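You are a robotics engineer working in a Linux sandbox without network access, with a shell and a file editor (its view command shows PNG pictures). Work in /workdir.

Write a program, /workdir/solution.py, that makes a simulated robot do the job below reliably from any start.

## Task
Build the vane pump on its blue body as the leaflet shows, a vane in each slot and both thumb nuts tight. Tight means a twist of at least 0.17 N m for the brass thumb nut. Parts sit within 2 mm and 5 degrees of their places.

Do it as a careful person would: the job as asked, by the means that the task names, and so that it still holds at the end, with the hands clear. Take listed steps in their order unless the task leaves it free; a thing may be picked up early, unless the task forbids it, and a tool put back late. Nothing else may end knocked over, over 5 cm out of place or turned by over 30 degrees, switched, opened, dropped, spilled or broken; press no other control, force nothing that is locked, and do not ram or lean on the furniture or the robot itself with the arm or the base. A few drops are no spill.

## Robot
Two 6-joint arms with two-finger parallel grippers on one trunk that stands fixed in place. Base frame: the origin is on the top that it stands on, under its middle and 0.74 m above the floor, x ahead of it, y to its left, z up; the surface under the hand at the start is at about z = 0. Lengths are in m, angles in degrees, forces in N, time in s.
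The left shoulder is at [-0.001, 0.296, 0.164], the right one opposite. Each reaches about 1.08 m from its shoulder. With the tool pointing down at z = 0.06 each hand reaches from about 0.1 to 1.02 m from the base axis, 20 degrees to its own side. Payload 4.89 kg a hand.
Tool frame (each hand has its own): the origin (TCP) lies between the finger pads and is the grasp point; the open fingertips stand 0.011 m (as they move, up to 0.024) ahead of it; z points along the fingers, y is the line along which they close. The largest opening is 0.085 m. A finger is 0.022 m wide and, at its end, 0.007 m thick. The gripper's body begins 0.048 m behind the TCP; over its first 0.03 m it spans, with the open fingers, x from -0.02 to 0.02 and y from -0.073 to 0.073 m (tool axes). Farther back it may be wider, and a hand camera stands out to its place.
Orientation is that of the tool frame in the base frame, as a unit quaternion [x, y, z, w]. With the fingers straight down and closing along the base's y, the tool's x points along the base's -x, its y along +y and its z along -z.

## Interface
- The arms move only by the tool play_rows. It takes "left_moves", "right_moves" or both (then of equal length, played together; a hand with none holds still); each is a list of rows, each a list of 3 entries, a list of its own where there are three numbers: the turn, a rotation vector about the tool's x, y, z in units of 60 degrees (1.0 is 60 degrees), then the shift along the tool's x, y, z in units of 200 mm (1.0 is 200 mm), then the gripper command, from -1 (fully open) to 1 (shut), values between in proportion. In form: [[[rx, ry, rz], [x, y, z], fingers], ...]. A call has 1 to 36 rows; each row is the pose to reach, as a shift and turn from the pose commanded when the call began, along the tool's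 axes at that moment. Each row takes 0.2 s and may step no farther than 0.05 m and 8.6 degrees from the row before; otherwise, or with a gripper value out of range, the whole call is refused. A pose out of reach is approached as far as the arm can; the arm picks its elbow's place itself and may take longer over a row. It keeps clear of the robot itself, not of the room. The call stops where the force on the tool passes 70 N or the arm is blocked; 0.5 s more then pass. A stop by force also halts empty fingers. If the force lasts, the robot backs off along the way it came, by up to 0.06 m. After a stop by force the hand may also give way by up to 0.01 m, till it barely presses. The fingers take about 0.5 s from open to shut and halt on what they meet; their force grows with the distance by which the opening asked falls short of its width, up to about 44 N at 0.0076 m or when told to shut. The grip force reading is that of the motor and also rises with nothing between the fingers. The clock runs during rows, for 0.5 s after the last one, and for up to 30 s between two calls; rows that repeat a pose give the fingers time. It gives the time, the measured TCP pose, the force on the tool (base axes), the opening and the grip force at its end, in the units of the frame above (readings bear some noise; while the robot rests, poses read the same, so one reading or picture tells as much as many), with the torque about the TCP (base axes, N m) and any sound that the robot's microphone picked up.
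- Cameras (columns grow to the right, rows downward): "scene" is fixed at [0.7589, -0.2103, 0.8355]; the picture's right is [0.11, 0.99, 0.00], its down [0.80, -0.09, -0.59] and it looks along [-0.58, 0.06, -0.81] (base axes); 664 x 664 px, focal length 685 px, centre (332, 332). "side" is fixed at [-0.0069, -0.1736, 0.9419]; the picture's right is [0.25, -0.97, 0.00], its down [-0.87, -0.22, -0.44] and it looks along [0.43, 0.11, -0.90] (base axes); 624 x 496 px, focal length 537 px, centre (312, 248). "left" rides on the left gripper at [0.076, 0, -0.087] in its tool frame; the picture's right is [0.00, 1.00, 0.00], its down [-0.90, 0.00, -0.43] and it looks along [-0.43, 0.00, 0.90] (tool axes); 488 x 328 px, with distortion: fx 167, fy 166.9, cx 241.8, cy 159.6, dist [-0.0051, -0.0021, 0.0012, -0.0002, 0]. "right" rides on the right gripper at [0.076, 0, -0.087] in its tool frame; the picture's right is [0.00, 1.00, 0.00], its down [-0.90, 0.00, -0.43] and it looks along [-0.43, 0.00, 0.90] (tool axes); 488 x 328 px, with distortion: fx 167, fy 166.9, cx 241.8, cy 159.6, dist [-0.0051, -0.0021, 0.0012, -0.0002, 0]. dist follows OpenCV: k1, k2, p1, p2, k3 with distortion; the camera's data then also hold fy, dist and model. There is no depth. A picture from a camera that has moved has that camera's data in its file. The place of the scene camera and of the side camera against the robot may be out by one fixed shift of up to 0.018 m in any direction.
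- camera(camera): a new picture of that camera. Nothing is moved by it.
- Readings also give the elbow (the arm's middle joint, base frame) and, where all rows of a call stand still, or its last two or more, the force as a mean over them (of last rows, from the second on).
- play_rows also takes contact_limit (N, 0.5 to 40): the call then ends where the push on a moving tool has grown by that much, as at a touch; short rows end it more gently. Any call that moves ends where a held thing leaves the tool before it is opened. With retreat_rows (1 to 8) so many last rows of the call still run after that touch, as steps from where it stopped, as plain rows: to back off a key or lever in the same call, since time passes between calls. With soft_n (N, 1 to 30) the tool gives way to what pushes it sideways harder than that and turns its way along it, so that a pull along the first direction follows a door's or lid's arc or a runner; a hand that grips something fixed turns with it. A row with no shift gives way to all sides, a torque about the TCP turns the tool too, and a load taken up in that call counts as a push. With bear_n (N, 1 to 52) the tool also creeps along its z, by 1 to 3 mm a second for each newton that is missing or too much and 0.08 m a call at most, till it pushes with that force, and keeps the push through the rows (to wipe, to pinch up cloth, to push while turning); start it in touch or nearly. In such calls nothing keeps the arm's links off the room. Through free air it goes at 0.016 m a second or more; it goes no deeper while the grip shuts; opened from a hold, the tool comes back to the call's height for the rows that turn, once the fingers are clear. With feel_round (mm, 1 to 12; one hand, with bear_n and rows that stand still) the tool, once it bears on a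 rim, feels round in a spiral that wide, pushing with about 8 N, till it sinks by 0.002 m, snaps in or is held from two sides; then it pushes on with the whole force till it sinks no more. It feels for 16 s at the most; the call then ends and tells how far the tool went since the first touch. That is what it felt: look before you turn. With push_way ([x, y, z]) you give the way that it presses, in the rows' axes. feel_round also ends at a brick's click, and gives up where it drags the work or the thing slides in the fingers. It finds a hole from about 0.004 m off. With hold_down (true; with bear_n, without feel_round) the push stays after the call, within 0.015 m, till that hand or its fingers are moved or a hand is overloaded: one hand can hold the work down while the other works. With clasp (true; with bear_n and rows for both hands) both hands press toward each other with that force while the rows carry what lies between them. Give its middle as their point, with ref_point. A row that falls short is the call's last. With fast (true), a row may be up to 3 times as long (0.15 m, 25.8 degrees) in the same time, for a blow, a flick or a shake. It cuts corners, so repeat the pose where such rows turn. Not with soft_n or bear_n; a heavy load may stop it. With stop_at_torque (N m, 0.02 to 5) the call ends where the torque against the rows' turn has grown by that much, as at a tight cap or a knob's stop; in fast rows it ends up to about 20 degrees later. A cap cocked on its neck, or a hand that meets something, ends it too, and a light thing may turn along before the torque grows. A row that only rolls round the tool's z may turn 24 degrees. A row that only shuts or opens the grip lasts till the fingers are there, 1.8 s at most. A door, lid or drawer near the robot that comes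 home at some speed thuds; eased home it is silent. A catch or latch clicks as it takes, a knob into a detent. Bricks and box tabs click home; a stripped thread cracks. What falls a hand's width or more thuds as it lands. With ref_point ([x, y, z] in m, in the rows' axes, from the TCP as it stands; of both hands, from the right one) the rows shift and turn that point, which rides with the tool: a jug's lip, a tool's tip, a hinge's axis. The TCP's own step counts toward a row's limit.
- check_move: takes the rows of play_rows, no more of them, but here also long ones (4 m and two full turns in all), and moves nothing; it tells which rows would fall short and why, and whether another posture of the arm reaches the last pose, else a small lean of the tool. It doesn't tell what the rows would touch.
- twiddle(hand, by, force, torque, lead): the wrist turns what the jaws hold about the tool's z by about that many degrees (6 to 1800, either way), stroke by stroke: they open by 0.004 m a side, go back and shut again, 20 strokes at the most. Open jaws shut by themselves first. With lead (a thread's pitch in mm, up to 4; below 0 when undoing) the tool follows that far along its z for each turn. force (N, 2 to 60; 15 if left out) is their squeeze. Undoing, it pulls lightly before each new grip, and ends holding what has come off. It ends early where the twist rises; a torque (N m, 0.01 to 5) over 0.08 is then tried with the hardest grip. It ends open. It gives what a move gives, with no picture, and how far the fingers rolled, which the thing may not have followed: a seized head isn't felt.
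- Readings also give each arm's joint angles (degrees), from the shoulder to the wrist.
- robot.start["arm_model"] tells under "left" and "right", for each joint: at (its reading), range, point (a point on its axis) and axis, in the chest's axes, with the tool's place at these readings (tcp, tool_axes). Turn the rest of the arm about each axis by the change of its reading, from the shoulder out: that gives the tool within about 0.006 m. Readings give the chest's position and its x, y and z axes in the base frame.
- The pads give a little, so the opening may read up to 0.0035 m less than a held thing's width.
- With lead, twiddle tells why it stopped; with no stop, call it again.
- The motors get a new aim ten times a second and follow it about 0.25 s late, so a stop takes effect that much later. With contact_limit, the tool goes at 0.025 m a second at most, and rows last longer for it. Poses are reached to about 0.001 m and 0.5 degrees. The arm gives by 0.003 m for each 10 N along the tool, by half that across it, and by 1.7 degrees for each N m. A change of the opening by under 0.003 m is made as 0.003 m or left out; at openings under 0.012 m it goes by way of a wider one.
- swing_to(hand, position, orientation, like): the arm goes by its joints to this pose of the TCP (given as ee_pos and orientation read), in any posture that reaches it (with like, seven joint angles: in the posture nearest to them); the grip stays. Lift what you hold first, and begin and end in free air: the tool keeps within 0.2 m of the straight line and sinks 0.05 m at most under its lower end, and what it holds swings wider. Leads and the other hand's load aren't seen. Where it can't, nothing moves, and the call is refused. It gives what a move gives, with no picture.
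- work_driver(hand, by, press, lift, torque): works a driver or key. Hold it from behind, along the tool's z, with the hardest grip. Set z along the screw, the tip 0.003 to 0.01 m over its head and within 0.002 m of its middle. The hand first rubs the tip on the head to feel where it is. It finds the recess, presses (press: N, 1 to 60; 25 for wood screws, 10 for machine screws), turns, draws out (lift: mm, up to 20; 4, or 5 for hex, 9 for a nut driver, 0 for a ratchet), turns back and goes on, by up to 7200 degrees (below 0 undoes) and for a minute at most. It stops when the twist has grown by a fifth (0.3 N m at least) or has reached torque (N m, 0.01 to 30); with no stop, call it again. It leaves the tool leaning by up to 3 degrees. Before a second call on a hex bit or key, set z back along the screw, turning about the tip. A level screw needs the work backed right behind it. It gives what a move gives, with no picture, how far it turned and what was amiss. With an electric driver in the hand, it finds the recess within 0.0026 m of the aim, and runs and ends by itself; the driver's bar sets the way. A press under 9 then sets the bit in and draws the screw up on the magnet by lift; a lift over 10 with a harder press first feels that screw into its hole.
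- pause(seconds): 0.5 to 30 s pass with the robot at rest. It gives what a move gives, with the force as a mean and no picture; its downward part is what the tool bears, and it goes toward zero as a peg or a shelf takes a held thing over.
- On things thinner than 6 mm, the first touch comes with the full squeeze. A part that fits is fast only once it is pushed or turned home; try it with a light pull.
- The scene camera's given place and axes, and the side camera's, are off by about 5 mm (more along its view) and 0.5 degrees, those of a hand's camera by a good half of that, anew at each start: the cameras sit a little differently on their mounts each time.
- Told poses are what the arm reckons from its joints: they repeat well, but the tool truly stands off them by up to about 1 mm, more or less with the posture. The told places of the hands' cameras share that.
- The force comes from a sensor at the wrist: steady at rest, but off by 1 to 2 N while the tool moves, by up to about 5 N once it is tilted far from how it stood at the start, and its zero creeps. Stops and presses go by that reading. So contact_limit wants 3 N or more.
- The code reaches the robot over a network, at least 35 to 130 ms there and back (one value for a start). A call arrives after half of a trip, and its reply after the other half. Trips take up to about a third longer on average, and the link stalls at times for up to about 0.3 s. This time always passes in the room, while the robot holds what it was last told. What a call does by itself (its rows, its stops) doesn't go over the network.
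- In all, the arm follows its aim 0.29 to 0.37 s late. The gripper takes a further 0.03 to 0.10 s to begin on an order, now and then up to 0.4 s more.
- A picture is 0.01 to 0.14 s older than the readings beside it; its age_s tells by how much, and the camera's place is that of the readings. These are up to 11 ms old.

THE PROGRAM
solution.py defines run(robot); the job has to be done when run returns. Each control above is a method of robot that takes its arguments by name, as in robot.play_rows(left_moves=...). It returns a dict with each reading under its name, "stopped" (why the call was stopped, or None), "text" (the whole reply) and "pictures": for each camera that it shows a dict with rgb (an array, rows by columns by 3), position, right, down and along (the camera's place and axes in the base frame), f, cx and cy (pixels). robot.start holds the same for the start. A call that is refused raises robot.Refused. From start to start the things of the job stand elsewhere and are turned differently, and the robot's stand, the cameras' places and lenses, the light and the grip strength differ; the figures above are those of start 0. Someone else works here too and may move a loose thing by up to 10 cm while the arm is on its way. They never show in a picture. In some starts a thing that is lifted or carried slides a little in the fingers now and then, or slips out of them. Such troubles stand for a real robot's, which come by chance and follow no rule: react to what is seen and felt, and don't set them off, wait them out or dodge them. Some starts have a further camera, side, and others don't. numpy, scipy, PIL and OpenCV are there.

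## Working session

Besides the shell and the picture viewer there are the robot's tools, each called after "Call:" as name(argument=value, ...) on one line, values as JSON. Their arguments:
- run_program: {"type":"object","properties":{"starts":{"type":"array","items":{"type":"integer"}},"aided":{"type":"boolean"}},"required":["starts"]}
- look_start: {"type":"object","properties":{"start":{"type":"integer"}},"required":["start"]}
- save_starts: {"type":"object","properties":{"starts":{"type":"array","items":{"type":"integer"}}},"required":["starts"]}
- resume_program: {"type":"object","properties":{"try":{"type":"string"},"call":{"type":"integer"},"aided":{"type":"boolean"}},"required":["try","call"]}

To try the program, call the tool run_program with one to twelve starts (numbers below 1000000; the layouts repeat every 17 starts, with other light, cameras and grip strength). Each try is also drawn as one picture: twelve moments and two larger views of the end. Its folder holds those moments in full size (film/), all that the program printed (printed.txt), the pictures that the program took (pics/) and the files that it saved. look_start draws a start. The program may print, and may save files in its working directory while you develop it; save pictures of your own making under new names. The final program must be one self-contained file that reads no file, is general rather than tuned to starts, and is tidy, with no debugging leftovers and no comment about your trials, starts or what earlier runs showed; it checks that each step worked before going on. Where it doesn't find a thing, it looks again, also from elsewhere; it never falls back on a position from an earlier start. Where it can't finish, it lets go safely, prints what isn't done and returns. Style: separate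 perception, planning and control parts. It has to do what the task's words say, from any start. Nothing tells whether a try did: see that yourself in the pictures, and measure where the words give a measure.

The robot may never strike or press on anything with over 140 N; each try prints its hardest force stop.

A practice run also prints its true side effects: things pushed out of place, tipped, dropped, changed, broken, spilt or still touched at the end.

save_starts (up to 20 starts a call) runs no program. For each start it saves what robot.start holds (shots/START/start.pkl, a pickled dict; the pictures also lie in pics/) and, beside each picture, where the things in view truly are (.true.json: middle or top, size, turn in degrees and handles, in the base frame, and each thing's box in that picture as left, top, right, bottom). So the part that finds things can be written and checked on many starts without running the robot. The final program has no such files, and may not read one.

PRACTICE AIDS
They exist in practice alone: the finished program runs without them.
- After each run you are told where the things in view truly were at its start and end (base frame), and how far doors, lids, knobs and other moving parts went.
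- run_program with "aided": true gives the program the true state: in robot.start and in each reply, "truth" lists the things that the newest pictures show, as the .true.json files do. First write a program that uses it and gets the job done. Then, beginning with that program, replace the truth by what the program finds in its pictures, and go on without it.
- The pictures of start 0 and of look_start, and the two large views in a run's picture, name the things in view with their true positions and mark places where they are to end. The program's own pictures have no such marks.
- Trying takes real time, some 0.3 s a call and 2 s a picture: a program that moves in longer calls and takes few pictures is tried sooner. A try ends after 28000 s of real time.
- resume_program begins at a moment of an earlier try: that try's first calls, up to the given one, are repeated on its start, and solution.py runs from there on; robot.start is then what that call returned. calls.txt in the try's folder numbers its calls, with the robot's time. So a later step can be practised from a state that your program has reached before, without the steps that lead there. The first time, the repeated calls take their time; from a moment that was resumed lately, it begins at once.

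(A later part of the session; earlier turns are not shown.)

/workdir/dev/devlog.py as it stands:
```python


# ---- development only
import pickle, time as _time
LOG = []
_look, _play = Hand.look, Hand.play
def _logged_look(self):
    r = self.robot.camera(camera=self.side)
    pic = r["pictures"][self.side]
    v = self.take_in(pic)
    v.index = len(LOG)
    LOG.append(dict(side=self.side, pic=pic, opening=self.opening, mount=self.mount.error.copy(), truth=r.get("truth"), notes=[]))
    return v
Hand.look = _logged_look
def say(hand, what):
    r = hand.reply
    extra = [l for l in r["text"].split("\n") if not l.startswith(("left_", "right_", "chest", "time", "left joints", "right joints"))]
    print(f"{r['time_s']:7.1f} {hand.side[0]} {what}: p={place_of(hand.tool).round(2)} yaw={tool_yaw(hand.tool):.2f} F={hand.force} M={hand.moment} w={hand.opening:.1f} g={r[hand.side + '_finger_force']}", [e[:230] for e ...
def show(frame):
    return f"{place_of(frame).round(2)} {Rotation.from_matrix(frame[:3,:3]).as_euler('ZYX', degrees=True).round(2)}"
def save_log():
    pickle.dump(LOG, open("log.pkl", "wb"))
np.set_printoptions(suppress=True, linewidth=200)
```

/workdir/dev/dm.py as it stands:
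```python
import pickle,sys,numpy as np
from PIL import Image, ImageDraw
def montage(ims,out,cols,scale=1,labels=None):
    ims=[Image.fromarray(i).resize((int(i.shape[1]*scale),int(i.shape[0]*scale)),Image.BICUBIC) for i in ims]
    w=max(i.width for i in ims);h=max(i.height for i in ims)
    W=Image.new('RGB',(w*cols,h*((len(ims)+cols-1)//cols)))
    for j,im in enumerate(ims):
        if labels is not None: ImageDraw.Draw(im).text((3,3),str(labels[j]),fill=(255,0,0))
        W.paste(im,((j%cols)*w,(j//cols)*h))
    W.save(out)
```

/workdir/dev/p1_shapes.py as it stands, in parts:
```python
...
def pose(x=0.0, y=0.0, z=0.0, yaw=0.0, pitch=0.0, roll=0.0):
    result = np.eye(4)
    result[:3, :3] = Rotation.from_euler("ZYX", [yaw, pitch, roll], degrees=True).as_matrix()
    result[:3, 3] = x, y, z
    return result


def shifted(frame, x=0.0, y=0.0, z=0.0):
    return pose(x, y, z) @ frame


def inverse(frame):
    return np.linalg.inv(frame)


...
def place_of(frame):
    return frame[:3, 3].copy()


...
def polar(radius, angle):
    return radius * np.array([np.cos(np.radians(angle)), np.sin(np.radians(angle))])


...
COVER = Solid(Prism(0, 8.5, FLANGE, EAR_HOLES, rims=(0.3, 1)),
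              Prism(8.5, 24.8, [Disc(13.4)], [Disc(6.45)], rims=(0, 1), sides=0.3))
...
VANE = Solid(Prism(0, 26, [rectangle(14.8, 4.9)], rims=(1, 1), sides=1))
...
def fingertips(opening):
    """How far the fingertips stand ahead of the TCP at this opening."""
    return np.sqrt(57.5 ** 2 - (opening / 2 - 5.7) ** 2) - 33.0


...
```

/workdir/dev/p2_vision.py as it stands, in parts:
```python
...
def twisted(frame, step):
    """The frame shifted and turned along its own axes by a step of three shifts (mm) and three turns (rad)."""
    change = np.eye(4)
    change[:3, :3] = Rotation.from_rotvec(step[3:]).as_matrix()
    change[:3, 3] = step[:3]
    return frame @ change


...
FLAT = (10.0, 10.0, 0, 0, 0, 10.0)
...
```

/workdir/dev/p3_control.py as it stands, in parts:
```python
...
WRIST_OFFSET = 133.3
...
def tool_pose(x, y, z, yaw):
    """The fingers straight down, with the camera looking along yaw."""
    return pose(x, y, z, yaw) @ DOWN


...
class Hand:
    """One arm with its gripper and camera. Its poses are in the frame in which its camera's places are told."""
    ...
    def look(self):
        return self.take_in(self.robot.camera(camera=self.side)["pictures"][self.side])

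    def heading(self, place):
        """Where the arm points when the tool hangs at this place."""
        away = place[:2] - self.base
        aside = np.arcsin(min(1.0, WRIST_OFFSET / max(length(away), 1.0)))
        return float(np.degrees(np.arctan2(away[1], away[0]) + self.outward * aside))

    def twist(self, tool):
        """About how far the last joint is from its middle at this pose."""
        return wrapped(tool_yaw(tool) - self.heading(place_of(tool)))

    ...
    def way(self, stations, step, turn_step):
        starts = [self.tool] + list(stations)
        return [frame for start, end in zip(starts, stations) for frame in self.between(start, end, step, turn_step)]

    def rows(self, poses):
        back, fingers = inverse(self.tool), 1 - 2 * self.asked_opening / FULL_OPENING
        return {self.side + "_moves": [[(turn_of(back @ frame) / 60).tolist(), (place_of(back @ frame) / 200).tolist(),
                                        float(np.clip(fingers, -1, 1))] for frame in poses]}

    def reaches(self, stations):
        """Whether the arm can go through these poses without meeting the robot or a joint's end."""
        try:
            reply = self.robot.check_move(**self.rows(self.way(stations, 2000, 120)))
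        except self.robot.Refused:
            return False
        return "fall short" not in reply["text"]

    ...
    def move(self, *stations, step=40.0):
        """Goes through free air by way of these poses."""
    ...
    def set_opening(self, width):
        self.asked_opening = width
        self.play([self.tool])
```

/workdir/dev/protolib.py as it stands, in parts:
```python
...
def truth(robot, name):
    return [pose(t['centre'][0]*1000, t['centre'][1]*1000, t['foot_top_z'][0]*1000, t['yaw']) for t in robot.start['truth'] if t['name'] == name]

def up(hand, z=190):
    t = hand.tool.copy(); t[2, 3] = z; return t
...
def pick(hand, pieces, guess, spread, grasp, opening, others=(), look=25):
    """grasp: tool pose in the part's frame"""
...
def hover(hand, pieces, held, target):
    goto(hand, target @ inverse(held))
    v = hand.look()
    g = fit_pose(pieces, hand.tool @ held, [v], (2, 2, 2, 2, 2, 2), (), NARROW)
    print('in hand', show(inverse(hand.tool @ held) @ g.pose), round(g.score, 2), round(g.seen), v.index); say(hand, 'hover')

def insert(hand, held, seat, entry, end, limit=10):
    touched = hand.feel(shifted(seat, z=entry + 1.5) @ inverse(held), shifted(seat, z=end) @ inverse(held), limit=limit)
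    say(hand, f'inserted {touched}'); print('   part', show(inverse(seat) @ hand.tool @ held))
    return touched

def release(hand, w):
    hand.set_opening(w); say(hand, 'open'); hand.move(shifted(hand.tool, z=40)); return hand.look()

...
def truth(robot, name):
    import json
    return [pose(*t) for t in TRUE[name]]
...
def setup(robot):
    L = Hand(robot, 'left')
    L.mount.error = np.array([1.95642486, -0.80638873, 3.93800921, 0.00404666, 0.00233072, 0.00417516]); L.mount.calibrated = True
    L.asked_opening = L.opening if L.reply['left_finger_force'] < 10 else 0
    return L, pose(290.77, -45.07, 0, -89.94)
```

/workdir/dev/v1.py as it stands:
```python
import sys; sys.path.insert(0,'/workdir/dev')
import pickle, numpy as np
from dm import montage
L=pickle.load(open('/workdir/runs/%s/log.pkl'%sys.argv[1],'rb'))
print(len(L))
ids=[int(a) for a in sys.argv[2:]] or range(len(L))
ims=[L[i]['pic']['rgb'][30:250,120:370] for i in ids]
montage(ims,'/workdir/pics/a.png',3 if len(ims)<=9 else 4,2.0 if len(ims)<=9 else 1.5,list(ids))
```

Call:
resume_program(try="010_start0", call=136, aided=true)

```text
start 0: the program crashed; ended at 241 s after 20 calls; force stops 0; side effects: none; picture: runs/011_start0/film.png
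truly, at the start (base frame, m): pump dowel middle [0.374, -0.204, 0.029], turned 159.0 degrees; pump dowel middle [0.34, -0.293, 0.029], turned 159.0 degrees; hex drive shaft middle [0.357, -0.248, 0.053], turned -111.0 degrees; slotted rotor middle [0.313, 0.189, 0.013], turned 164.0 degrees; carbon vane middle [0.294, -0.173, 0.018], turned -111.0 degrees; carbon vane middle [0.277, -0.218, 0.018], turned -111.0 degrees; carbon vane middle [0.26, -0.263, 0.018], turned -111.0 degrees; carbon vane middle [0.329, -0.187, 0.018], turned -111.0 degrees; carbon vane middle [0.312, -0.231, 0.018], turned -111.0 degrees; carbon vane middle [0.295, -0.276, 0.018], turned -111.0 degrees; black cam ring middle [0.153, 0.052, 0.013], turned 166.0 degrees; pump cover middle [0.419, 0.072, 0.013], turned 28.0 degrees; brass thumb nut middle [0.299, 0.094, 0.011], turned -134.0 degrees; brass thumb nut middle [0.256, -0.362, 0.011], turned -28.0 degrees; vane pump leaflet middle [0.628, -0.084, 0.133], turned -89.0 degrees; bright steel gear middle [0.35, -0.44, 0.006], turned -91.0 degrees
truly, at the end (base frame, m): pump dowel middle [0.333, -0.029, 0.05], turned 158.0 degrees; pump dowel middle [0.253, -0.071, 0.05], turned 159.0 degrees; hex drive shaft middle [0.29, -0.045, 0.056], turned -90.0 degrees; slotted rotor middle [0.29, -0.045, 0.053], turned 149.0 degrees; carbon vane middle [0.29, -0.065, 0.053], turned -90.0 degrees; carbon vane middle [0.277, -0.218, 0.018], turned -111.0 degrees; carbon vane middle [0.26, -0.263, 0.018], turned -111.0 degrees; carbon vane middle [0.329, -0.187, 0.018], turned -111.0 degrees; carbon vane middle [0.312, -0.231, 0.018], turned -111.0 degrees; carbon vane middle [0.295, -0.276, 0.018], turned -111.0 degrees; black cam ring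 middle [0.293, -0.045, 0.053], turned -90.0 degrees; pump cover middle [0.419, 0.072, 0.013], turned 28.0 degrees; brass thumb nut middle [0.299, 0.094, 0.011], turned -134.0 degrees; brass thumb nut middle [0.256, -0.362, 0.011], turned -28.0 degrees; vane holder middle [0.32, -0.234, 0.007], turned -111.0 degrees; yellow brass gear middle [0.255, -0.44, 0.006], turned -93.0 degrees
seen [ 294.66 -172.63    5.  ] [-110.67    0.      0.  ] 0.61 47 1
  221.7 l down False: p=[ 293.99 -172.37   46.37] yaw=-110.36 F=[-0.2 -0.3  0.3] M=[ 0.04 -0.04  0.01] w=22.1 g=0.1 
  222.8 l shut: p=[ 293.99 -172.37   46.47] yaw=-110.36 F=[ 0.  -0.2  0.4] M=[ 0.04 -0.01  0.02] w=4.8 g=41.0 
gripped [ 294.65 -172.65    5.  ] [-110.67    0.      0.  ] 0.07 9 2
  224.5 l lifted: p=[ 293.91 -172.59   60.98] yaw=-110.36 F=[-0.7 -0.2 -0.3] M=[ 0.05 -0.08 -0.01] w=4.8 g=41.1 
held [-0.32  0.61 41.81] [-179.78    0.07  179.8 ]
in hand [-0.09  1.34 -0.01] [-0.12 -0.01 -0.04] 0.29 14 3
  227.3 l hover: p=[290.01 -65.26 116.35] yaw=-90.64 F=[-0.4 -0.5  0.5] M=[ 0.09 -0.06  0.  ] w=4.8 g=41.5 
  230.0 l inserted False: p=[290.51 -64.06  93.  ] yaw=-90.16 F=[-0.7  0.1  0.4] M=[ 0.   -0.11  0.02] w=4.8 g=41.2 
   part [-0.92  0.71 11.19] [ 0.11  0.09 -0.2 ]
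  231.3 l open: p=[290.54 -65.19  92.86] yaw=-90.08 F=[-0.3  0.   0.3] M=[ 0.02 -0.05  0.02] w=16.0 g=0.1 
seen [ 276.75 -218.5     5.  ] [-111.98    0.      0.  ] 0.5 41 6
Traceback (most recent call last):
  File "solution.py", line 682, in run
    try: work(robot)
         ~~~~^^^^^^^
  File "solution.py", line 700, in work
    held = pick(L, [(VANE, I)], r, (5, 5, 0, 0, 0, 3), tool_pose(0, 0, 26 - 9 + 24.4, 180 * (k % 2)), 22, look=30)
  File "solution.py", line 657, in pick
    hand.move(shifted(t, z=12))
    ~~~~~~~~~^^^^^^^^^^^^^^^^^^
  File "solution.py", line 590, in move
    raise Trouble(f"the {self.side} arm fell short of its aim")
<run_path>.Trouble: the left arm fell short of its aim
```

```bash
cd /workdir; cut -c1-150 runs/011_start0/printed.txt; tail -1 runs/011_start0/calls.txt; python dev/v1.py 011_start0 1 2 3 4 5 8 9 10 28 29 30 31 32 33 36 38
```

```text
seen [ 294.66 -172.63    5.  ] [-110.67    0.      0.  ] 0.61 47 1
  221.7 l down False: p=[ 293.99 -172.37   46.37] yaw=-110.36 F=[-0.2 -0.3  0.3] M=[ 0.04 -0.04  0.01] w=22.1 g=0.1 
  222.8 l shut: p=[ 293.99 -172.37   46.47] yaw=-110.36 F=[ 0.  -0.2  0.4] M=[ 0.04 -0.01  0.02] w=4.8 g=41.0 
gripped [ 294.65 -172.65    5.  ] [-110.67    0.      0.  ] 0.07 9 2
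  224.5 l lifted: p=[ 293.91 -172.59   60.98] yaw=-110.36 F=[-0.7 -0.2 -0.3] M=[ 0.05 -0.08 -0.01] w=4.8 g=41.1 
held [-0.32  0.61 41.81] [-179.78    0.07  179.8 ]
in hand [-0.09  1.34 -0.01] [-0.12 -0.01 -0.04] 0.29 14 3
  227.3 l hover: p=[290.01 -65.26 116.35] yaw=-90.64 F=[-0.4 -0.5  0.5] M=[ 0.09 -0.06  0.  ] w=4.8 g=41.5 
  230.0 l inserted False: p=[290.51 -64.06  93.  ] yaw=-90.16 F=[-0.7  0.1  0.4] M=[ 0.   -0.11  0.02] w=4.8 g=41.2 
   part [-0.92  0.71 11.19] [ 0.11  0.09 -0.2 ]
  231.3 l open: p=[290.54 -65.19  92.86] yaw=-90.08 F=[-0.3  0.   0.3] M=[ 0.02 -0.05  0.02] w=16.0 g=0.1 
seen [ 276.75 -218.5     5.  ] [-111.98    0.      0.  ] 0.5 41 6
Traceback (most recent call last):
  File "solution.py", line 682, in run
    try: work(robot)
         ~~~~^^^^^^^
  File "solution.py", line 700, in work
    held = pick(L, [(VANE, I)], r, (5, 5, 0, 0, 0, 3), tool_pose(0, 0, 26 - 9 + 24.4, 180 * (k % 2)), 22, look=30)
  File "solution.py", line 657, in pick
    hand.move(shifted(t, z=12))
    ~~~~~~~~~^^^^^^^^^^^^^^^^^^
  File "solution.py", line 590, in move
    raise Trouble(f"the {self.side} arm fell short of its aim")
<run_path>.Trouble: the left arm fell short of its aim
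156 240.7 s play_rows
7Traceback (most recent call last):
  File "/workdir/dev/v1.py", line 7, in <module>
    ims=[L[i]['pic']['rgb'][30:250,120:370] for i in ids]
         ~^^^
IndexError: list index out of range
```

View /workdir/pics/a.png

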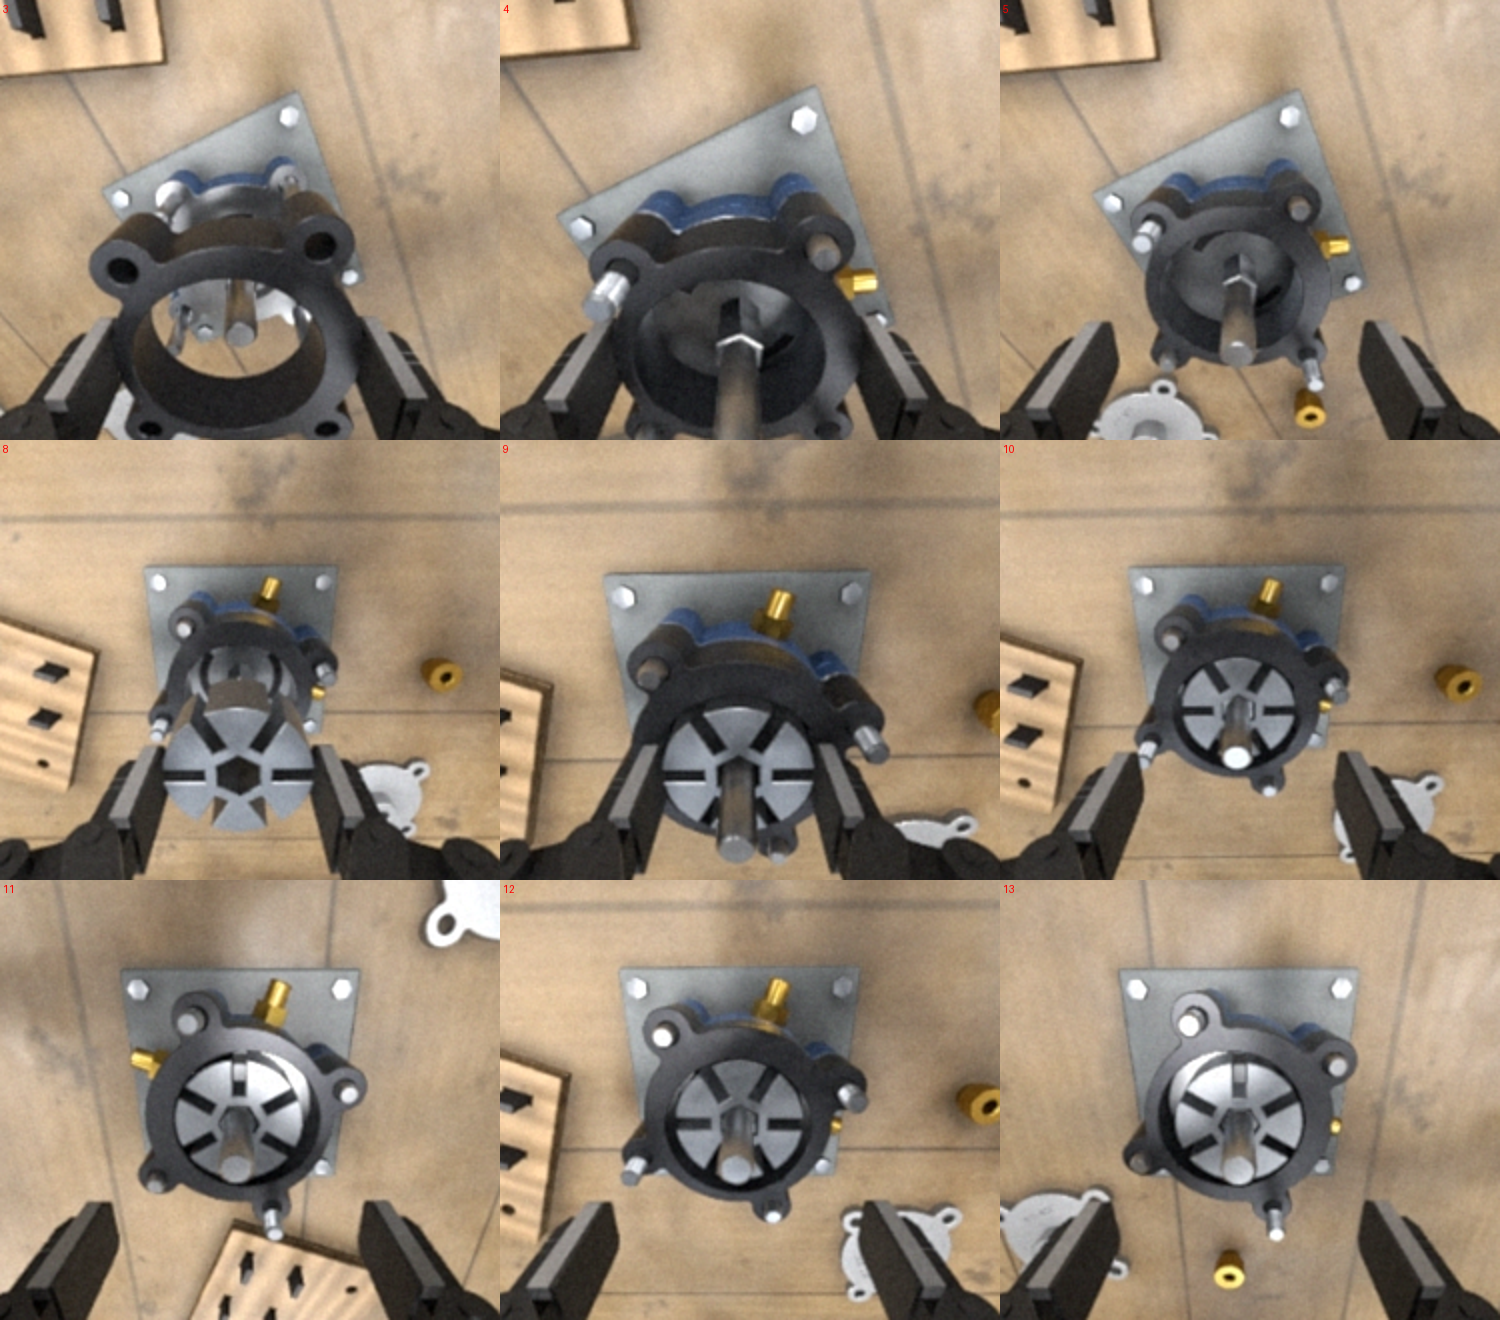

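```bash
cd /workdir/dev; tail -5 ../runs/011_start0/calls.txt; cat > proto3.py <<'E'
def work(robot):
    L, body = setup(robot)
    say(L, 'now')
    print(robot.start['text'])
    print(robot.start['arm_model'])
    for yaw in (-111, 69):
        for p in [(277,-218), (260,-263), (295,-276), (340,-293)]:
            t = tool_pose(*p, 46, yaw)
            st = [up(L, 190), shifted(t, z=140), shifted(t, z=30), t]
            r = robot.check_move(**L.rows(L.way(st, 2000, 120)))
            print(p, yaw, r['text'][:400])
    print(r.keys())
E
cat p1_shapes.py p2_vision.py p3_control.py devlog.py protolib.py proto3.py > ../solution.py
```

```text
152 232.6 s camera
153 233.8 s play_rows
154 239.6 s play_rows
155 239.7 s camera
156 240.7 s play_rows
```

Call:
resume_program(try="011_start0", call=156)

```text
start 0: the program ran to its end; ended at 242 s after 9 calls; force stops 0; side effects: none; picture: runs/012_start0/film.png
truly, at the start (base frame, m): pump dowel middle [0.374, -0.204, 0.029], turned 159.0 degrees; pump dowel middle [0.34, -0.293, 0.029], turned 159.0 degrees; hex drive shaft middle [0.357, -0.248, 0.053], turned -111.0 degrees; slotted rotor middle [0.313, 0.189, 0.013], turned 164.0 degrees; carbon vane middle [0.294, -0.173, 0.018], turned -111.0 degrees; carbon vane middle [0.277, -0.218, 0.018], turned -111.0 degrees; carbon vane middle [0.26, -0.263, 0.018], turned -111.0 degrees; carbon vane middle [0.329, -0.187, 0.018], turned -111.0 degrees; carbon vane middle [0.312, -0.231, 0.018], turned -111.0 degrees; carbon vane middle [0.295, -0.276, 0.018], turned -111.0 degrees; black cam ring middle [0.153, 0.052, 0.013], turned 166.0 degrees; pump cover middle [0.419, 0.072, 0.013], turned 28.0 degrees; brass thumb nut middle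 [0.299, 0.094, 0.011], turned -134.0 degrees; brass thumb nut middle [0.256, -0.362, 0.011], turned -28.0 degrees; vane pump leaflet middle [0.628, -0.084, 0.133], turned -89.0 degrees; bright steel gear middle [0.35, -0.44, 0.006], turned -91.0 degrees
truly, at the end (base frame, m): pump dowel middle [0.333, -0.029, 0.05], turned 158.0 degrees; pump dowel middle [0.253, -0.071, 0.05], turned 159.0 degrees; hex drive shaft middle [0.29, -0.045, 0.056], turned -90.0 degrees; slotted rotor middle [0.29, -0.045, 0.053], turned 149.0 degrees; carbon vane middle [0.29, -0.065, 0.053], turned -90.0 degrees; carbon vane middle [0.277, -0.218, 0.018], turned -111.0 degrees; carbon vane middle [0.26, -0.263, 0.018], turned -111.0 degrees; carbon vane middle [0.329, -0.187, 0.018], turned -111.0 degrees; carbon vane middle [0.312, -0.231, 0.018], turned -111.0 degrees; carbon vane middle [0.295, -0.276, 0.018], turned -111.0 degrees; black cam ring middle [0.293, -0.045, 0.053], turned -90.0 degrees; pump cover middle [0.419, 0.072, 0.013], turned 28.0 degrees; brass thumb nut middle [0.299, 0.094, 0.011], turned -134.0 degrees; brass thumb nut middle [0.256, -0.362, 0.011], turned -28.0 degrees; vane holder middle [0.32, -0.234, 0.007], turned -111.0 degrees; yellow brass gear middle [0.255, -0.44, 0.006], turned -93.0 degrees
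0.0], [-0.4422, -0.8969, 0.0], [0.8969, -0.4422, 0.0015], [-0.0028, -0.0024, 1.0]], 'slides': [False, False, False, False, False, False, False], 'tcp': [0.5608, 0.0246, 0.1832], 'tool_axes': [[-1.0, -0.0008, -0.0028], [-0.0009, 1.0, 0.0024], [0.0028, 0.0024, -1.0]]}, 'right': {'at': [-20.3, -20.25, 0.0, 109.53, 89.35, 90.01, -20.27], 'range': [[-170.0, 170.0], [-95.0, 112.0], [0.0, 0.0], [2.0, 164.0], [-66.0, 273.0], [-170.0, 170.0], [-175.0, 175.0]], 'point': [[0.06, -0.42, 0.0], [0.1079, -0.2906, 0.0], [0.1079, -0.2906, 0.0], [-0.0755, -0.3624, 0.3988], [0.2921, -0.4984, 0.4037], [0.3362, -0.3793, 0.4037], [0.4301, -0.414, 0.3038]], 'axis': [[0.0, 0.0, 1.0], [0.3469, 0.9379, 0.0], [0.0, 0.0, 0.0], [0.3469, 0.9379, 0.0], [-0.3469, -0.9379, 0.0], [-0.9379, 0.3469, -0.0013], [0.0012, -0.0006, -1.0]], 'slides': [False, False, False, False, False, False, False], 'tcp': [0.4302, -0.4141, 0.1618], 'tool_axes': [[-1.0, 0.0005, -0.0012], [0.0005, 1.0, -0.0006], [0.0012, -0.0006, -1.0]]}}
(277, -218) -111 left hand would fall short: row 3, 4, 5 (row 3: joint 6 at its end (1 is at the shoulder); short by 0.003 m and 134.0 degrees; another posture of the arm reaches the last pose)
(260, -263) -111 left hand would fall short: row 3, 4, 5 (row 3: the arm would meet the other arm; short by 0.022 m and 244.0 degrees; no clear posture reaches the last pose from here; it does with the tool turned by [5.0, 14.0, 0.0] degrees about the base axes)
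(295, -276) -111 left hand would fall short: row 3, 4, 5 (row 3: joint 6 at its end (1 is at the shoulder); short by 0.015 m and 135.0 degrees; another posture of the arm reaches the last pose)
(340, -293) -111 left hand would fall short: row 3, 4, 5 (row 3: joint 6 at its end (1 is at the shoulder); short by 0.024 m and 133.0 degrees; another posture of the arm reaches the last pose)
(277, -218) 69 left hand would fall short: row 3, 4 (row 3: the arm would meet the other arm; short by 0.017 m and 0.0 degrees; no clear posture reaches the last pose from here; it does with the tool turned by [-14.0, 5.0, 0.0] degrees about the base axes)
(260, -263) 69 left hand would fall short: row 2, 3, 4 (row 2: the arm would meet the other arm; short by 0.003 m and 0.0 degrees; no clear posture reaches the last pose from here; it does with the tool turned by [-6.0, 14.0, 0.0] degrees about the base axes)
(295, -276) 69 every row is in reach
(340, -293) 69 every row is in reach
dict_keys(['stopped', 'text', 'every row is in reach', 'pictures'])
```

```bash
cd /workdir; cat runs/012_start0/printed.txt
```

```text
  240.7 l now: p=[ 277.66 -218.05   89.54] yaw=69.02 F=[-0.5 -0.1 -0.1] M=[ 0.03 -0.05  0.  ] w=22.1 g=0.1 ['left hand out of reach, approached as far as the arm can: row 1 (row 1: the arm would meet the other arm; short by 0.031 m and 1.0 degrees)']
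time_s: 240.7
left_ee_pos: [0.2776, -0.2184, 0.0901]
left_orientation: [-0.566, 0.824, 0.002, 0.001]
left_wrist_force: [-0.5, -0.1, -0.1]
left_moment: [0.03, -0.05, 0.0]
left_opening: 0.0221
left_finger_force: 0.1
left_joint angles: [59.7, 31.4, 0.0, 88.3, 119.6, 90.1, 128.8]
left_elbow: [0.165, 0.2252, 0.527]
left hand out of reach, approached as far as the arm can: row 1 (row 1: the arm would meet the other arm; short by 0.031 m and 1.0 degrees)
right_ee_pos: [0.3995, -0.5597, 0.3293]
right_orientation: [0.001, 1.0, 0.0, 0.001]
right_wrist_force: [0.0, 0.4, -0.2]
right_moment: [-0.07, 0.01, 0.0]
right_opening: 0.0851
right_finger_force: 0.2
right_joint angles: [-43.8, -20.8, 0.0, 109.3, 88.6, 90.0, -43.7]
right_elbow: [-0.044, -0.3111, 0.5611]
left joints allow a turn about the tool's z of: [0.0, -40.0]
chest position: [0.0001, 0.0, 0.1639]
chest axes: [[1.0, 0.0, 0.0], [0.0, 1.0, 0.0], [0.0, 0.0, 1.0]]
{'left': {'at': [26.24, 18.12, 0.0, 68.78, 86.98, 90.19, 26.29], 'range': [[-170.0, 170.0], [-95.0, 112.0], [0.0, 0.0], [2.0, 164.0], [-66.0, 273.0], [-170.0, 170.0], [-175.0, 175.0]], 'point': [[0.06, 0.42, 0.0], [-0.001, 0.2962, 0.0], [-0.001, 0.2962, 0.0], [0.1755, 0.3553, 0.4039], [0.5266, 0.1822, 0.4251], [0.4704, 0.0683, 0.4251], [0.5604, 0.0243, 0.3253]], 'axis': [[0.0, 0.0, -1.0], [0.4422, 0.8969, 0.0], [0.0, 0.0, 0.0], [0.4422, 0.8969, 0.0], [-0.4422, -0.8969, 0.0], [0.8969, -0.4422, 0.0015], [-0.0028, -0.0024, 1.0]], 'slides': [False, False, False, False, False, False, False], 'tcp': [0.5608, 0.0246, 0.1832], 'tool_axes': [[-1.0, -0.0008, -0.0028], [-0.0009, 1.0, 0.0024], [0.0028, 0.0024, -1.0]]}, 'right': {'at': [-20.3, -20.25, 0.0, 109.53, 89.35, 90.01, -20.27], 'range': [[-170.0, 170.0], [-95.0, 112.0], [0.0, 0.0], [2.0, 164.0], [-66.0, 273.0], [-170.0, 170.0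], [-175.0, 175.0]], 'point': [[0.06, -0.42, 0.0], [0.1079, -0.2906, 0.0], [0.1079, -0.2906, 0.0], [-0.0755, -0.3624, 0.3988], [0.2921, -0.4984, 0.4037], [0.3362, -0.3793, 0.4037], [0.4301, -0.414, 0.3038]], 'axis': [[0.0, 0.0, 1.0], [0.3469, 0.9379, 0.0], [0.0, 0.0, 0.0], [0.3469, 0.9379, 0.0], [-0.3469, -0.9379, 0.0], [-0.9379, 0.3469, -0.0013], [0.0012, -0.0006, -1.0]], 'slides': [False, False, False, False, False, False, False], 'tcp': [0.4302, -0.4141, 0.1618], 'tool_axes': [[-1.0, 0.0005, -0.0012], [0.0005, 1.0, -0.0006], [0.0012, -0.0006, -1.0]]}}
(277, -218) -111 left hand would fall short: row 3, 4, 5 (row 3: joint 6 at its end (1 is at the shoulder); short by 0.003 m and 134.0 degrees; another posture of the arm reaches the last pose)
(260, -263) -111 left hand would fall short: row 3, 4, 5 (row 3: the arm would meet the other arm; short by 0.022 m and 244.0 degrees; no clear posture reaches the last pose from here; it does with the tool turned by [5.0, 14.0, 0.0] degrees about the base axes)
(295, -276) -111 left hand would fall short: row 3, 4, 5 (row 3: joint 6 at its end (1 is at the shoulder); short by 0.015 m and 135.0 degrees; another posture of the arm reaches the last pose)
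(340, -293) -111 left hand would fall short: row 3, 4, 5 (row 3: joint 6 at its end (1 is at the shoulder); short by 0.024 m and 133.0 degrees; another posture of the arm reaches the last pose)
(277, -218) 69 left hand would fall short: row 3, 4 (row 3: the arm would meet the other arm; short by 0.017 m and 0.0 degrees; no clear posture reaches the last pose from here; it does with the tool turned by [-14.0, 5.0, 0.0] degrees about the base axes)
(260, -263) 69 left hand would fall short: row 2, 3, 4 (row 2: the arm would meet the other arm; short by 0.003 m and 0.0 degrees; no clear posture reaches the last pose from here; it does with the tool turned by [-6.0, 14.0, 0.0] degrees about the base axes)
(295, -276) 69 every row is in reach
(340, -293) 69 every row is in reach
dict_keys(['stopped', 'text', 'every row is in reach', 'pictures'])
```

```bash
cd /workdir/dev; cat > proto3.py <<'E'
def work(robot):
    L, body = setup(robot)
    R = Hand(robot, 'right')
    R.move(tool_pose(400, -850, 400, -60)); say(R, 'parked'); print(R.reply['right_joint angles'], R.reply['right_elbow'])
    rotor = body @ pose(-0.1, -0.2, 40, -0.55)
    for k, r in enumerate(truth(robot, 'vane')):
        if k == 0: continue
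        for yaw in (180, 0):
            g = tool_pose(0, 0, 26 - 9 + 24.4, yaw)
            ok = L.reaches([up(L), shifted(r @ g, z=140), r @ g]); print(k, yaw, ok)
            if ok: break
        held = pick(L, [(VANE, I)], r, (5, 5, 0, 0, 0, 3), g, 22, look=30)
        print('held', show(held))
        held[1, 3] = 0
        seat = rotor @ pose(yaw=60 * k) @ pose(20.2)
        if abs(L.twist(seat @ inverse(held))) > 130: seat = seat @ pose(yaw=180)
        hover(L, [(VANE, I)], held, shifted(seat, z=34))
        insert(L, held, seat, 27, 11.5, limit=5)
        L.look()
        release(L, 16)
    L.set_opening(85)
    views = []
    for yaw in (-90, 0, 90):
        L.move(tool_pose(*(place_of(body)[:2] + polar(20, yaw)), 115, yaw)); views.append(L.look())
    r = truth(robot, 'cover')[0]
    held = pick(L, [(COVER, I)], r, FLAT, tool_pose(0, 0, 24.8 - 12 + fingertips(26.8), -28), 50, look=60)
    print('held', show(held))
    seat = body @ pose(0, 0, 66)
    if abs(L.twist(seat @ inverse(held))) > 170: print('twist!')
    hover(L, [(COVER, I)], held, shifted(seat, z=44))
    insert(L, held, seat, 39, -5)
    L.look()
    release(L, 50)
E
cat p1_shapes.py p2_vision.py p3_control.py devlog.py protolib.py proto3.py > ../solution.py
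```

```text
(no output)
```

Call:
resume_program(try="011_start0", call=152)

```text
start 0: the program crashed; ended at 260 s after 24 calls; force stops 0; side effects: none; picture: runs/013_start0/film.png
truly, at the start (base frame, m): pump dowel middle [0.374, -0.204, 0.029], turned 159.0 degrees; pump dowel middle [0.34, -0.293, 0.029], turned 159.0 degrees; hex drive shaft middle [0.357, -0.248, 0.053], turned -111.0 degrees; slotted rotor middle [0.313, 0.189, 0.013], turned 164.0 degrees; carbon vane middle [0.294, -0.173, 0.018], turned -111.0 degrees; carbon vane middle [0.277, -0.218, 0.018], turned -111.0 degrees; carbon vane middle [0.26, -0.263, 0.018], turned -111.0 degrees; carbon vane middle [0.329, -0.187, 0.018], turned -111.0 degrees; carbon vane middle [0.312, -0.231, 0.018], turned -111.0 degrees; carbon vane middle [0.295, -0.276, 0.018], turned -111.0 degrees; black cam ring middle [0.153, 0.052, 0.013], turned 166.0 degrees; pump cover middle [0.419, 0.072, 0.013], turned 28.0 degrees; brass thumb nut middle [0.299, 0.094, 0.011], turned -134.0 degrees; brass thumb nut middle [0.256, -0.362, 0.011], turned -28.0 degrees; vane pump leaflet middle [0.628, -0.084, 0.133], turned -89.0 degrees; bright steel gear middle [0.35, -0.44, 0.006], turned -91.0 degrees
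truly, at the end (base frame, m): pump dowel middle [0.333, -0.029, 0.05], turned 158.0 degrees; pump dowel middle [0.253, -0.071, 0.05], turned 159.0 degrees; hex drive shaft middle [0.29, -0.045, 0.056], turned -90.0 degrees; slotted rotor middle [0.29, -0.045, 0.053], turned 149.0 degrees; carbon vane middle [0.29, -0.065, 0.053], turned -90.0 degrees; carbon vane middle [0.308, -0.055, 0.053], turned -31.0 degrees; carbon vane middle [0.26, -0.263, 0.018], turned -111.0 degrees; carbon vane middle [0.329, -0.187, 0.018], turned -111.0 degrees; carbon vane middle [0.312, -0.231, 0.018], turned -111.0 degrees; carbon vane middle [0.295, -0.276, 0.018], turned -111.0 degrees; black cam ring middle [0.293, -0.045, 0.053], turned -90.0 degrees; pump cover middle [0.419, 0.072, 0.013], turned 28.0 degrees; brass thumb nut middle [0.299, 0.094, 0.011], turned -134.0 degrees; brass thumb nut middle [0.256, -0.362, 0.011], turned -28.0 degrees; vane holder middle [0.32, -0.234, 0.007], turned -111.0 degrees; yellow brass gear middle [0.255, -0.44, 0.006], turned -93.0 degrees
  235.5 r parked: p=[ 399.85 -850.19  399.39] yaw=-59.84 F=[ 0.   0.1 -0.4] M=[-0.01  0.03  0.01] w=85.1 g=0.0 
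[-65.9, 5.7, 0.0, 76.4, 82.2, 89.9, -6.1] [0.083, -0.4551, 0.5872]
1 180 False
1 0 True
seen [ 277.42 -217.5     5.  ] [-111.22    0.      0.  ] 0.57 47 2
  242.5 l down False: p=[ 277.52 -217.3    46.41] yaw=-111.35 F=[-0.6 -0.2  0.2] M=[ 0.05 -0.07 -0.02] w=22.1 g=0.0 
  243.7 l shut: p=[ 277.42 -217.3    46.51] yaw=-111.35 F=[-0.2 -0.1  0.4] M=[ 0.02 -0.03 -0.02] w=4.8 g=41.4 
gripped [ 277.61 -217.63    5.  ] [-111.24    0.      0.  ] 0.36 11 3
  245.4 l lifted: p=[ 277.42 -217.51   61.62] yaw=-111.35 F=[-0.5  0.3 -0.1] M=[-0.03 -0.06  0.01] w=4.8 g=41.5 
held [ 0.09  0.16 41.54] [179.81  -0.03 179.98]
in hand [-0.21  0.11  0.04] [-0.    0.13 -0.01] 0.21 11 4
  249.8 l hover: p=[308.45 -55.58 115.56] yaw=-30.70 F=[-0.3  0.   0.1] M=[ 0.02 -0.04  0.  ] w=4.8 g=41.2 
  252.4 l inserted False: p=[308.15 -55.    93.08] yaw=-30.74 F=[-0.2 -0.4  0.1] M=[ 0.08 -0.07  0.01] w=4.8 g=41.3 
   part [-0.31  0.29 11.54] [-0.06  0.39 -0.  ]
  253.7 l open: p=[308.02 -55.02  93.  ] yaw=-30.74 F=[-0.3 -0.4  0.4] M=[ 0.07 -0.08  0.02] w=16.0 g=0.1 
2 180 False
2 0 False
Traceback (most recent call last):
  File "solution.py", line 682, in run
    try: work(robot)
         ~~~~^^^^^^^
  File "solution.py", line 707, in work
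    held = pick(L, [(VANE, I)], r, (5, 5, 0, 0, 0, 3), g, 22, look=30)
  File "solution.py", line 652, in pick
    goto(hand, shifted(guess @ grasp, z=look))
    ~~~~^^^^^^^^^^^^^^^^^^^^^^^^^^^^^^^^^^^^^^
  File "solution.py", line 632, in goto
    hand.move(up(hand, z), t, target)
    ~~~~~~~~~^^^^^^^^^^^^^^^^^^^^^^^^
  File "solution.py", line 590, in move
    raise Trouble(f"the {self.side} arm fell short of its aim")
<run_path>.Trouble: the left arm fell short of its aim
```

```bash
cd /workdir; cut -c1-150 runs/013_start0/printed.txt; tail -1 runs/013_start0/calls.txt; python dev/v1.py 013_start0 2 3 4 5 6 9 10 11 27 28 29 30 31 32 33 34
```

```text
  235.5 r parked: p=[ 399.85 -850.19  399.39] yaw=-59.84 F=[ 0.   0.1 -0.4] M=[-0.01  0.03  0.01] w=85.1 g=0.0 
[-65.9, 5.7, 0.0, 76.4, 82.2, 89.9, -6.1] [0.083, -0.4551, 0.5872]
1 180 False
1 0 True
seen [ 277.42 -217.5     5.  ] [-111.22    0.      0.  ] 0.57 47 2
  242.5 l down False: p=[ 277.52 -217.3    46.41] yaw=-111.35 F=[-0.6 -0.2  0.2] M=[ 0.05 -0.07 -0.02] w=22.1 g=0.0 
  243.7 l shut: p=[ 277.42 -217.3    46.51] yaw=-111.35 F=[-0.2 -0.1  0.4] M=[ 0.02 -0.03 -0.02] w=4.8 g=41.4 
gripped [ 277.61 -217.63    5.  ] [-111.24    0.      0.  ] 0.36 11 3
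  245.4 l lifted: p=[ 277.42 -217.51   61.62] yaw=-111.35 F=[-0.5  0.3 -0.1] M=[-0.03 -0.06  0.01] w=4.8 g=41.5 
held [ 0.09  0.16 41.54] [179.81  -0.03 179.98]
in hand [-0.21  0.11  0.04] [-0.    0.13 -0.01] 0.21 11 4
  249.8 l hover: p=[308.45 -55.58 115.56] yaw=-30.70 F=[-0.3  0.   0.1] M=[ 0.02 -0.04  0.  ] w=4.8 g=41.2 
  252.4 l inserted False: p=[308.15 -55.    93.08] yaw=-30.74 F=[-0.2 -0.4  0.1] M=[ 0.08 -0.07  0.01] w=4.8 g=41.3 
   part [-0.31  0.29 11.54] [-0.06  0.39 -0.  ]
  253.7 l open: p=[308.02 -55.02  93.  ] yaw=-30.74 F=[-0.3 -0.4  0.4] M=[ 0.07 -0.08  0.02] w=16.0 g=0.1 
2 180 False
2 0 False
Traceback (most recent call last):
  File "solution.py", line 682, in run
    try: work(robot)
         ~~~~^^^^^^^
  File "solution.py", line 707, in work
    held = pick(L, [(VANE, I)], r, (5, 5, 0, 0, 0, 3), g, 22, look=30)
  File "solution.py", line 652, in pick
    goto(hand, shifted(guess @ grasp, z=look))
    ~~~~^^^^^^^^^^^^^^^^^^^^^^^^^^^^^^^^^^^^^^
  File "solution.py", line 632, in goto
    hand.move(up(hand, z), t, target)
    ~~~~~~~~~^^^^^^^^^^^^^^^^^^^^^^^^
  File "solution.py", line 590, in move
    raise Trouble(f"the {self.side} arm fell short of its aim")
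<run_path>.Trouble: the left arm fell short of its aim
176 260.2 s play_rows
7Traceback (most recent call last):
  File "/workdir/dev/v1.py", line 7, in <module>
    ims=[L[i]['pic']['rgb'][30:250,120:370] for i in ids]
         ~^^^
IndexError: list index out of range
```

View /workdir/pics/a.png

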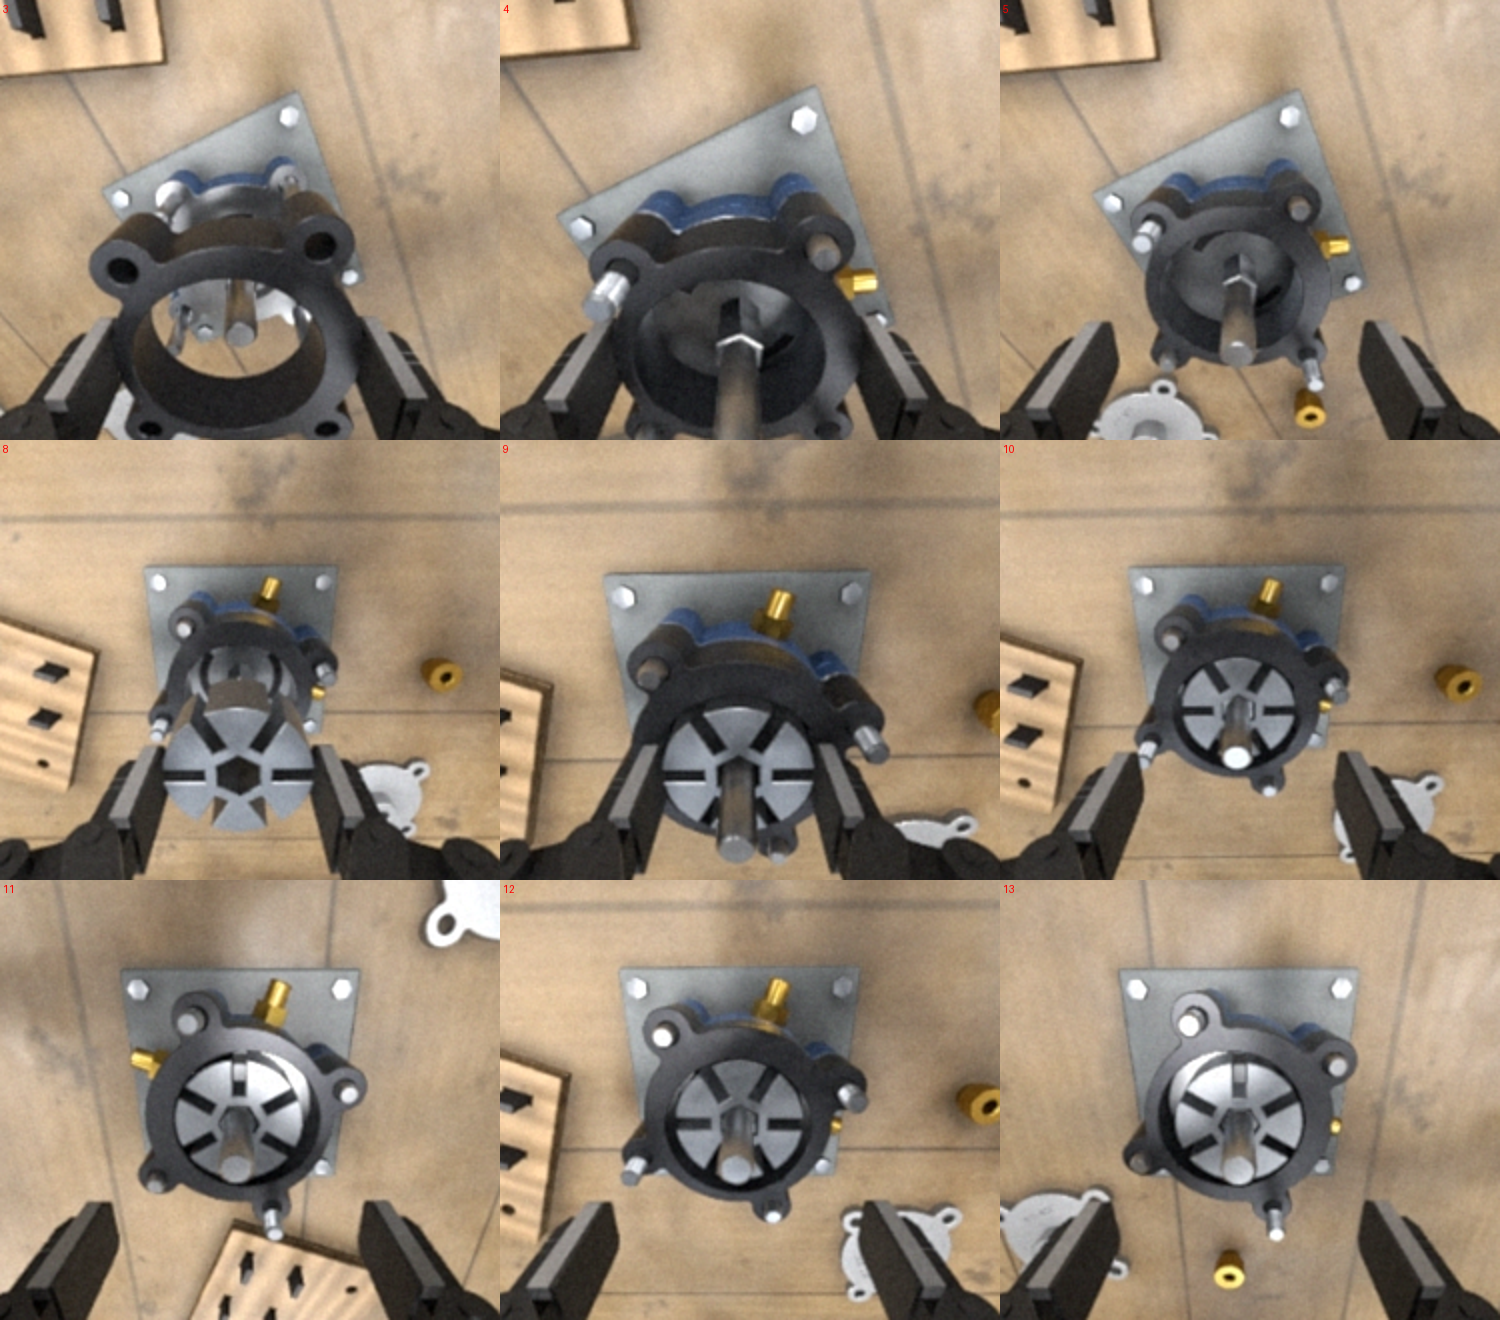

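```bash
cd /workdir/dev; sed -i 's/^ids=.*/ids=[int(a) for a in sys.argv[2:] if int(a)<len(L)] or range(len(L))/' v1.py; cat > proto4.py <<'E'
def park_pose(hand, heading, r=470, z=420):
    h = heading * hand.outward
    p = hand.base + polar(r, h) + polar(WRIST_OFFSET, h - 90 * hand.outward)
    return tool_pose(*p, z, h)

def why(robot, hand, t):
    st = [shifted(t, z=150), shifted(t, z=75), t]
    txt = robot.check_move(**hand.rows(hand.way(st, 2000, 120)))['text']
    if 'fall short' not in txt: return '#'
    return 'o' if 'other arm' in txt else 'b' if 'body' in txt else 'j' if 'joint' in txt else 's' if 'itself' in txt else '?'

def grid(robot, hand, xs, ys, yaws):
    print('y:', list(ys), 'rel yaws', yaws)
    for x in xs:
        print(f'{x:4d}', ' '.join(''.join(why(robot, hand, tool_pose(x, y, 35, hand.heading(np.array([x, y])) + w)) for w in yaws) for y in ys), flush=True)

def run(robot):
    L, R = Hand(robot, 'left'), Hand(robot, 'right')
    L.move(park_pose(L, 66))
    R.move(tool_pose(400, -200, 200, 0))
    print('right arm, own side')
    grid(robot, R, range(60, 400, 40), range(-420, -60, 50), (0, 90, 170, -90))
    R.move(tool_pose(450, -300, 420, 0), park_pose(R, 66))
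    L.move(tool_pose(450, 300, 420, 0), tool_pose(350, 0, 200, -50))
    for h in (90, 115, 140):
        R.move(park_pose(R, h)); print('park', h, R.reply['right_joint angles'], R.reply['right_ee_pos'], R.reply['right_elbow'])
        grid(robot, L, range(60, 340, 40), range(-420, -60, 50), (0, 170))
        if h == 90:
            t = R.tool
            for k in range(6): R.move(twisted(t, np.r_[0, 0, 0, 0, -np.radians(12 * (k + 1)), 0]))
            R.look(); R.move(t)
    save_log()
E
cat p1_shapes.py p2_vision.py p3_control.py devlog.py proto4.py > ../solution.py
```

```text
(no output)
```

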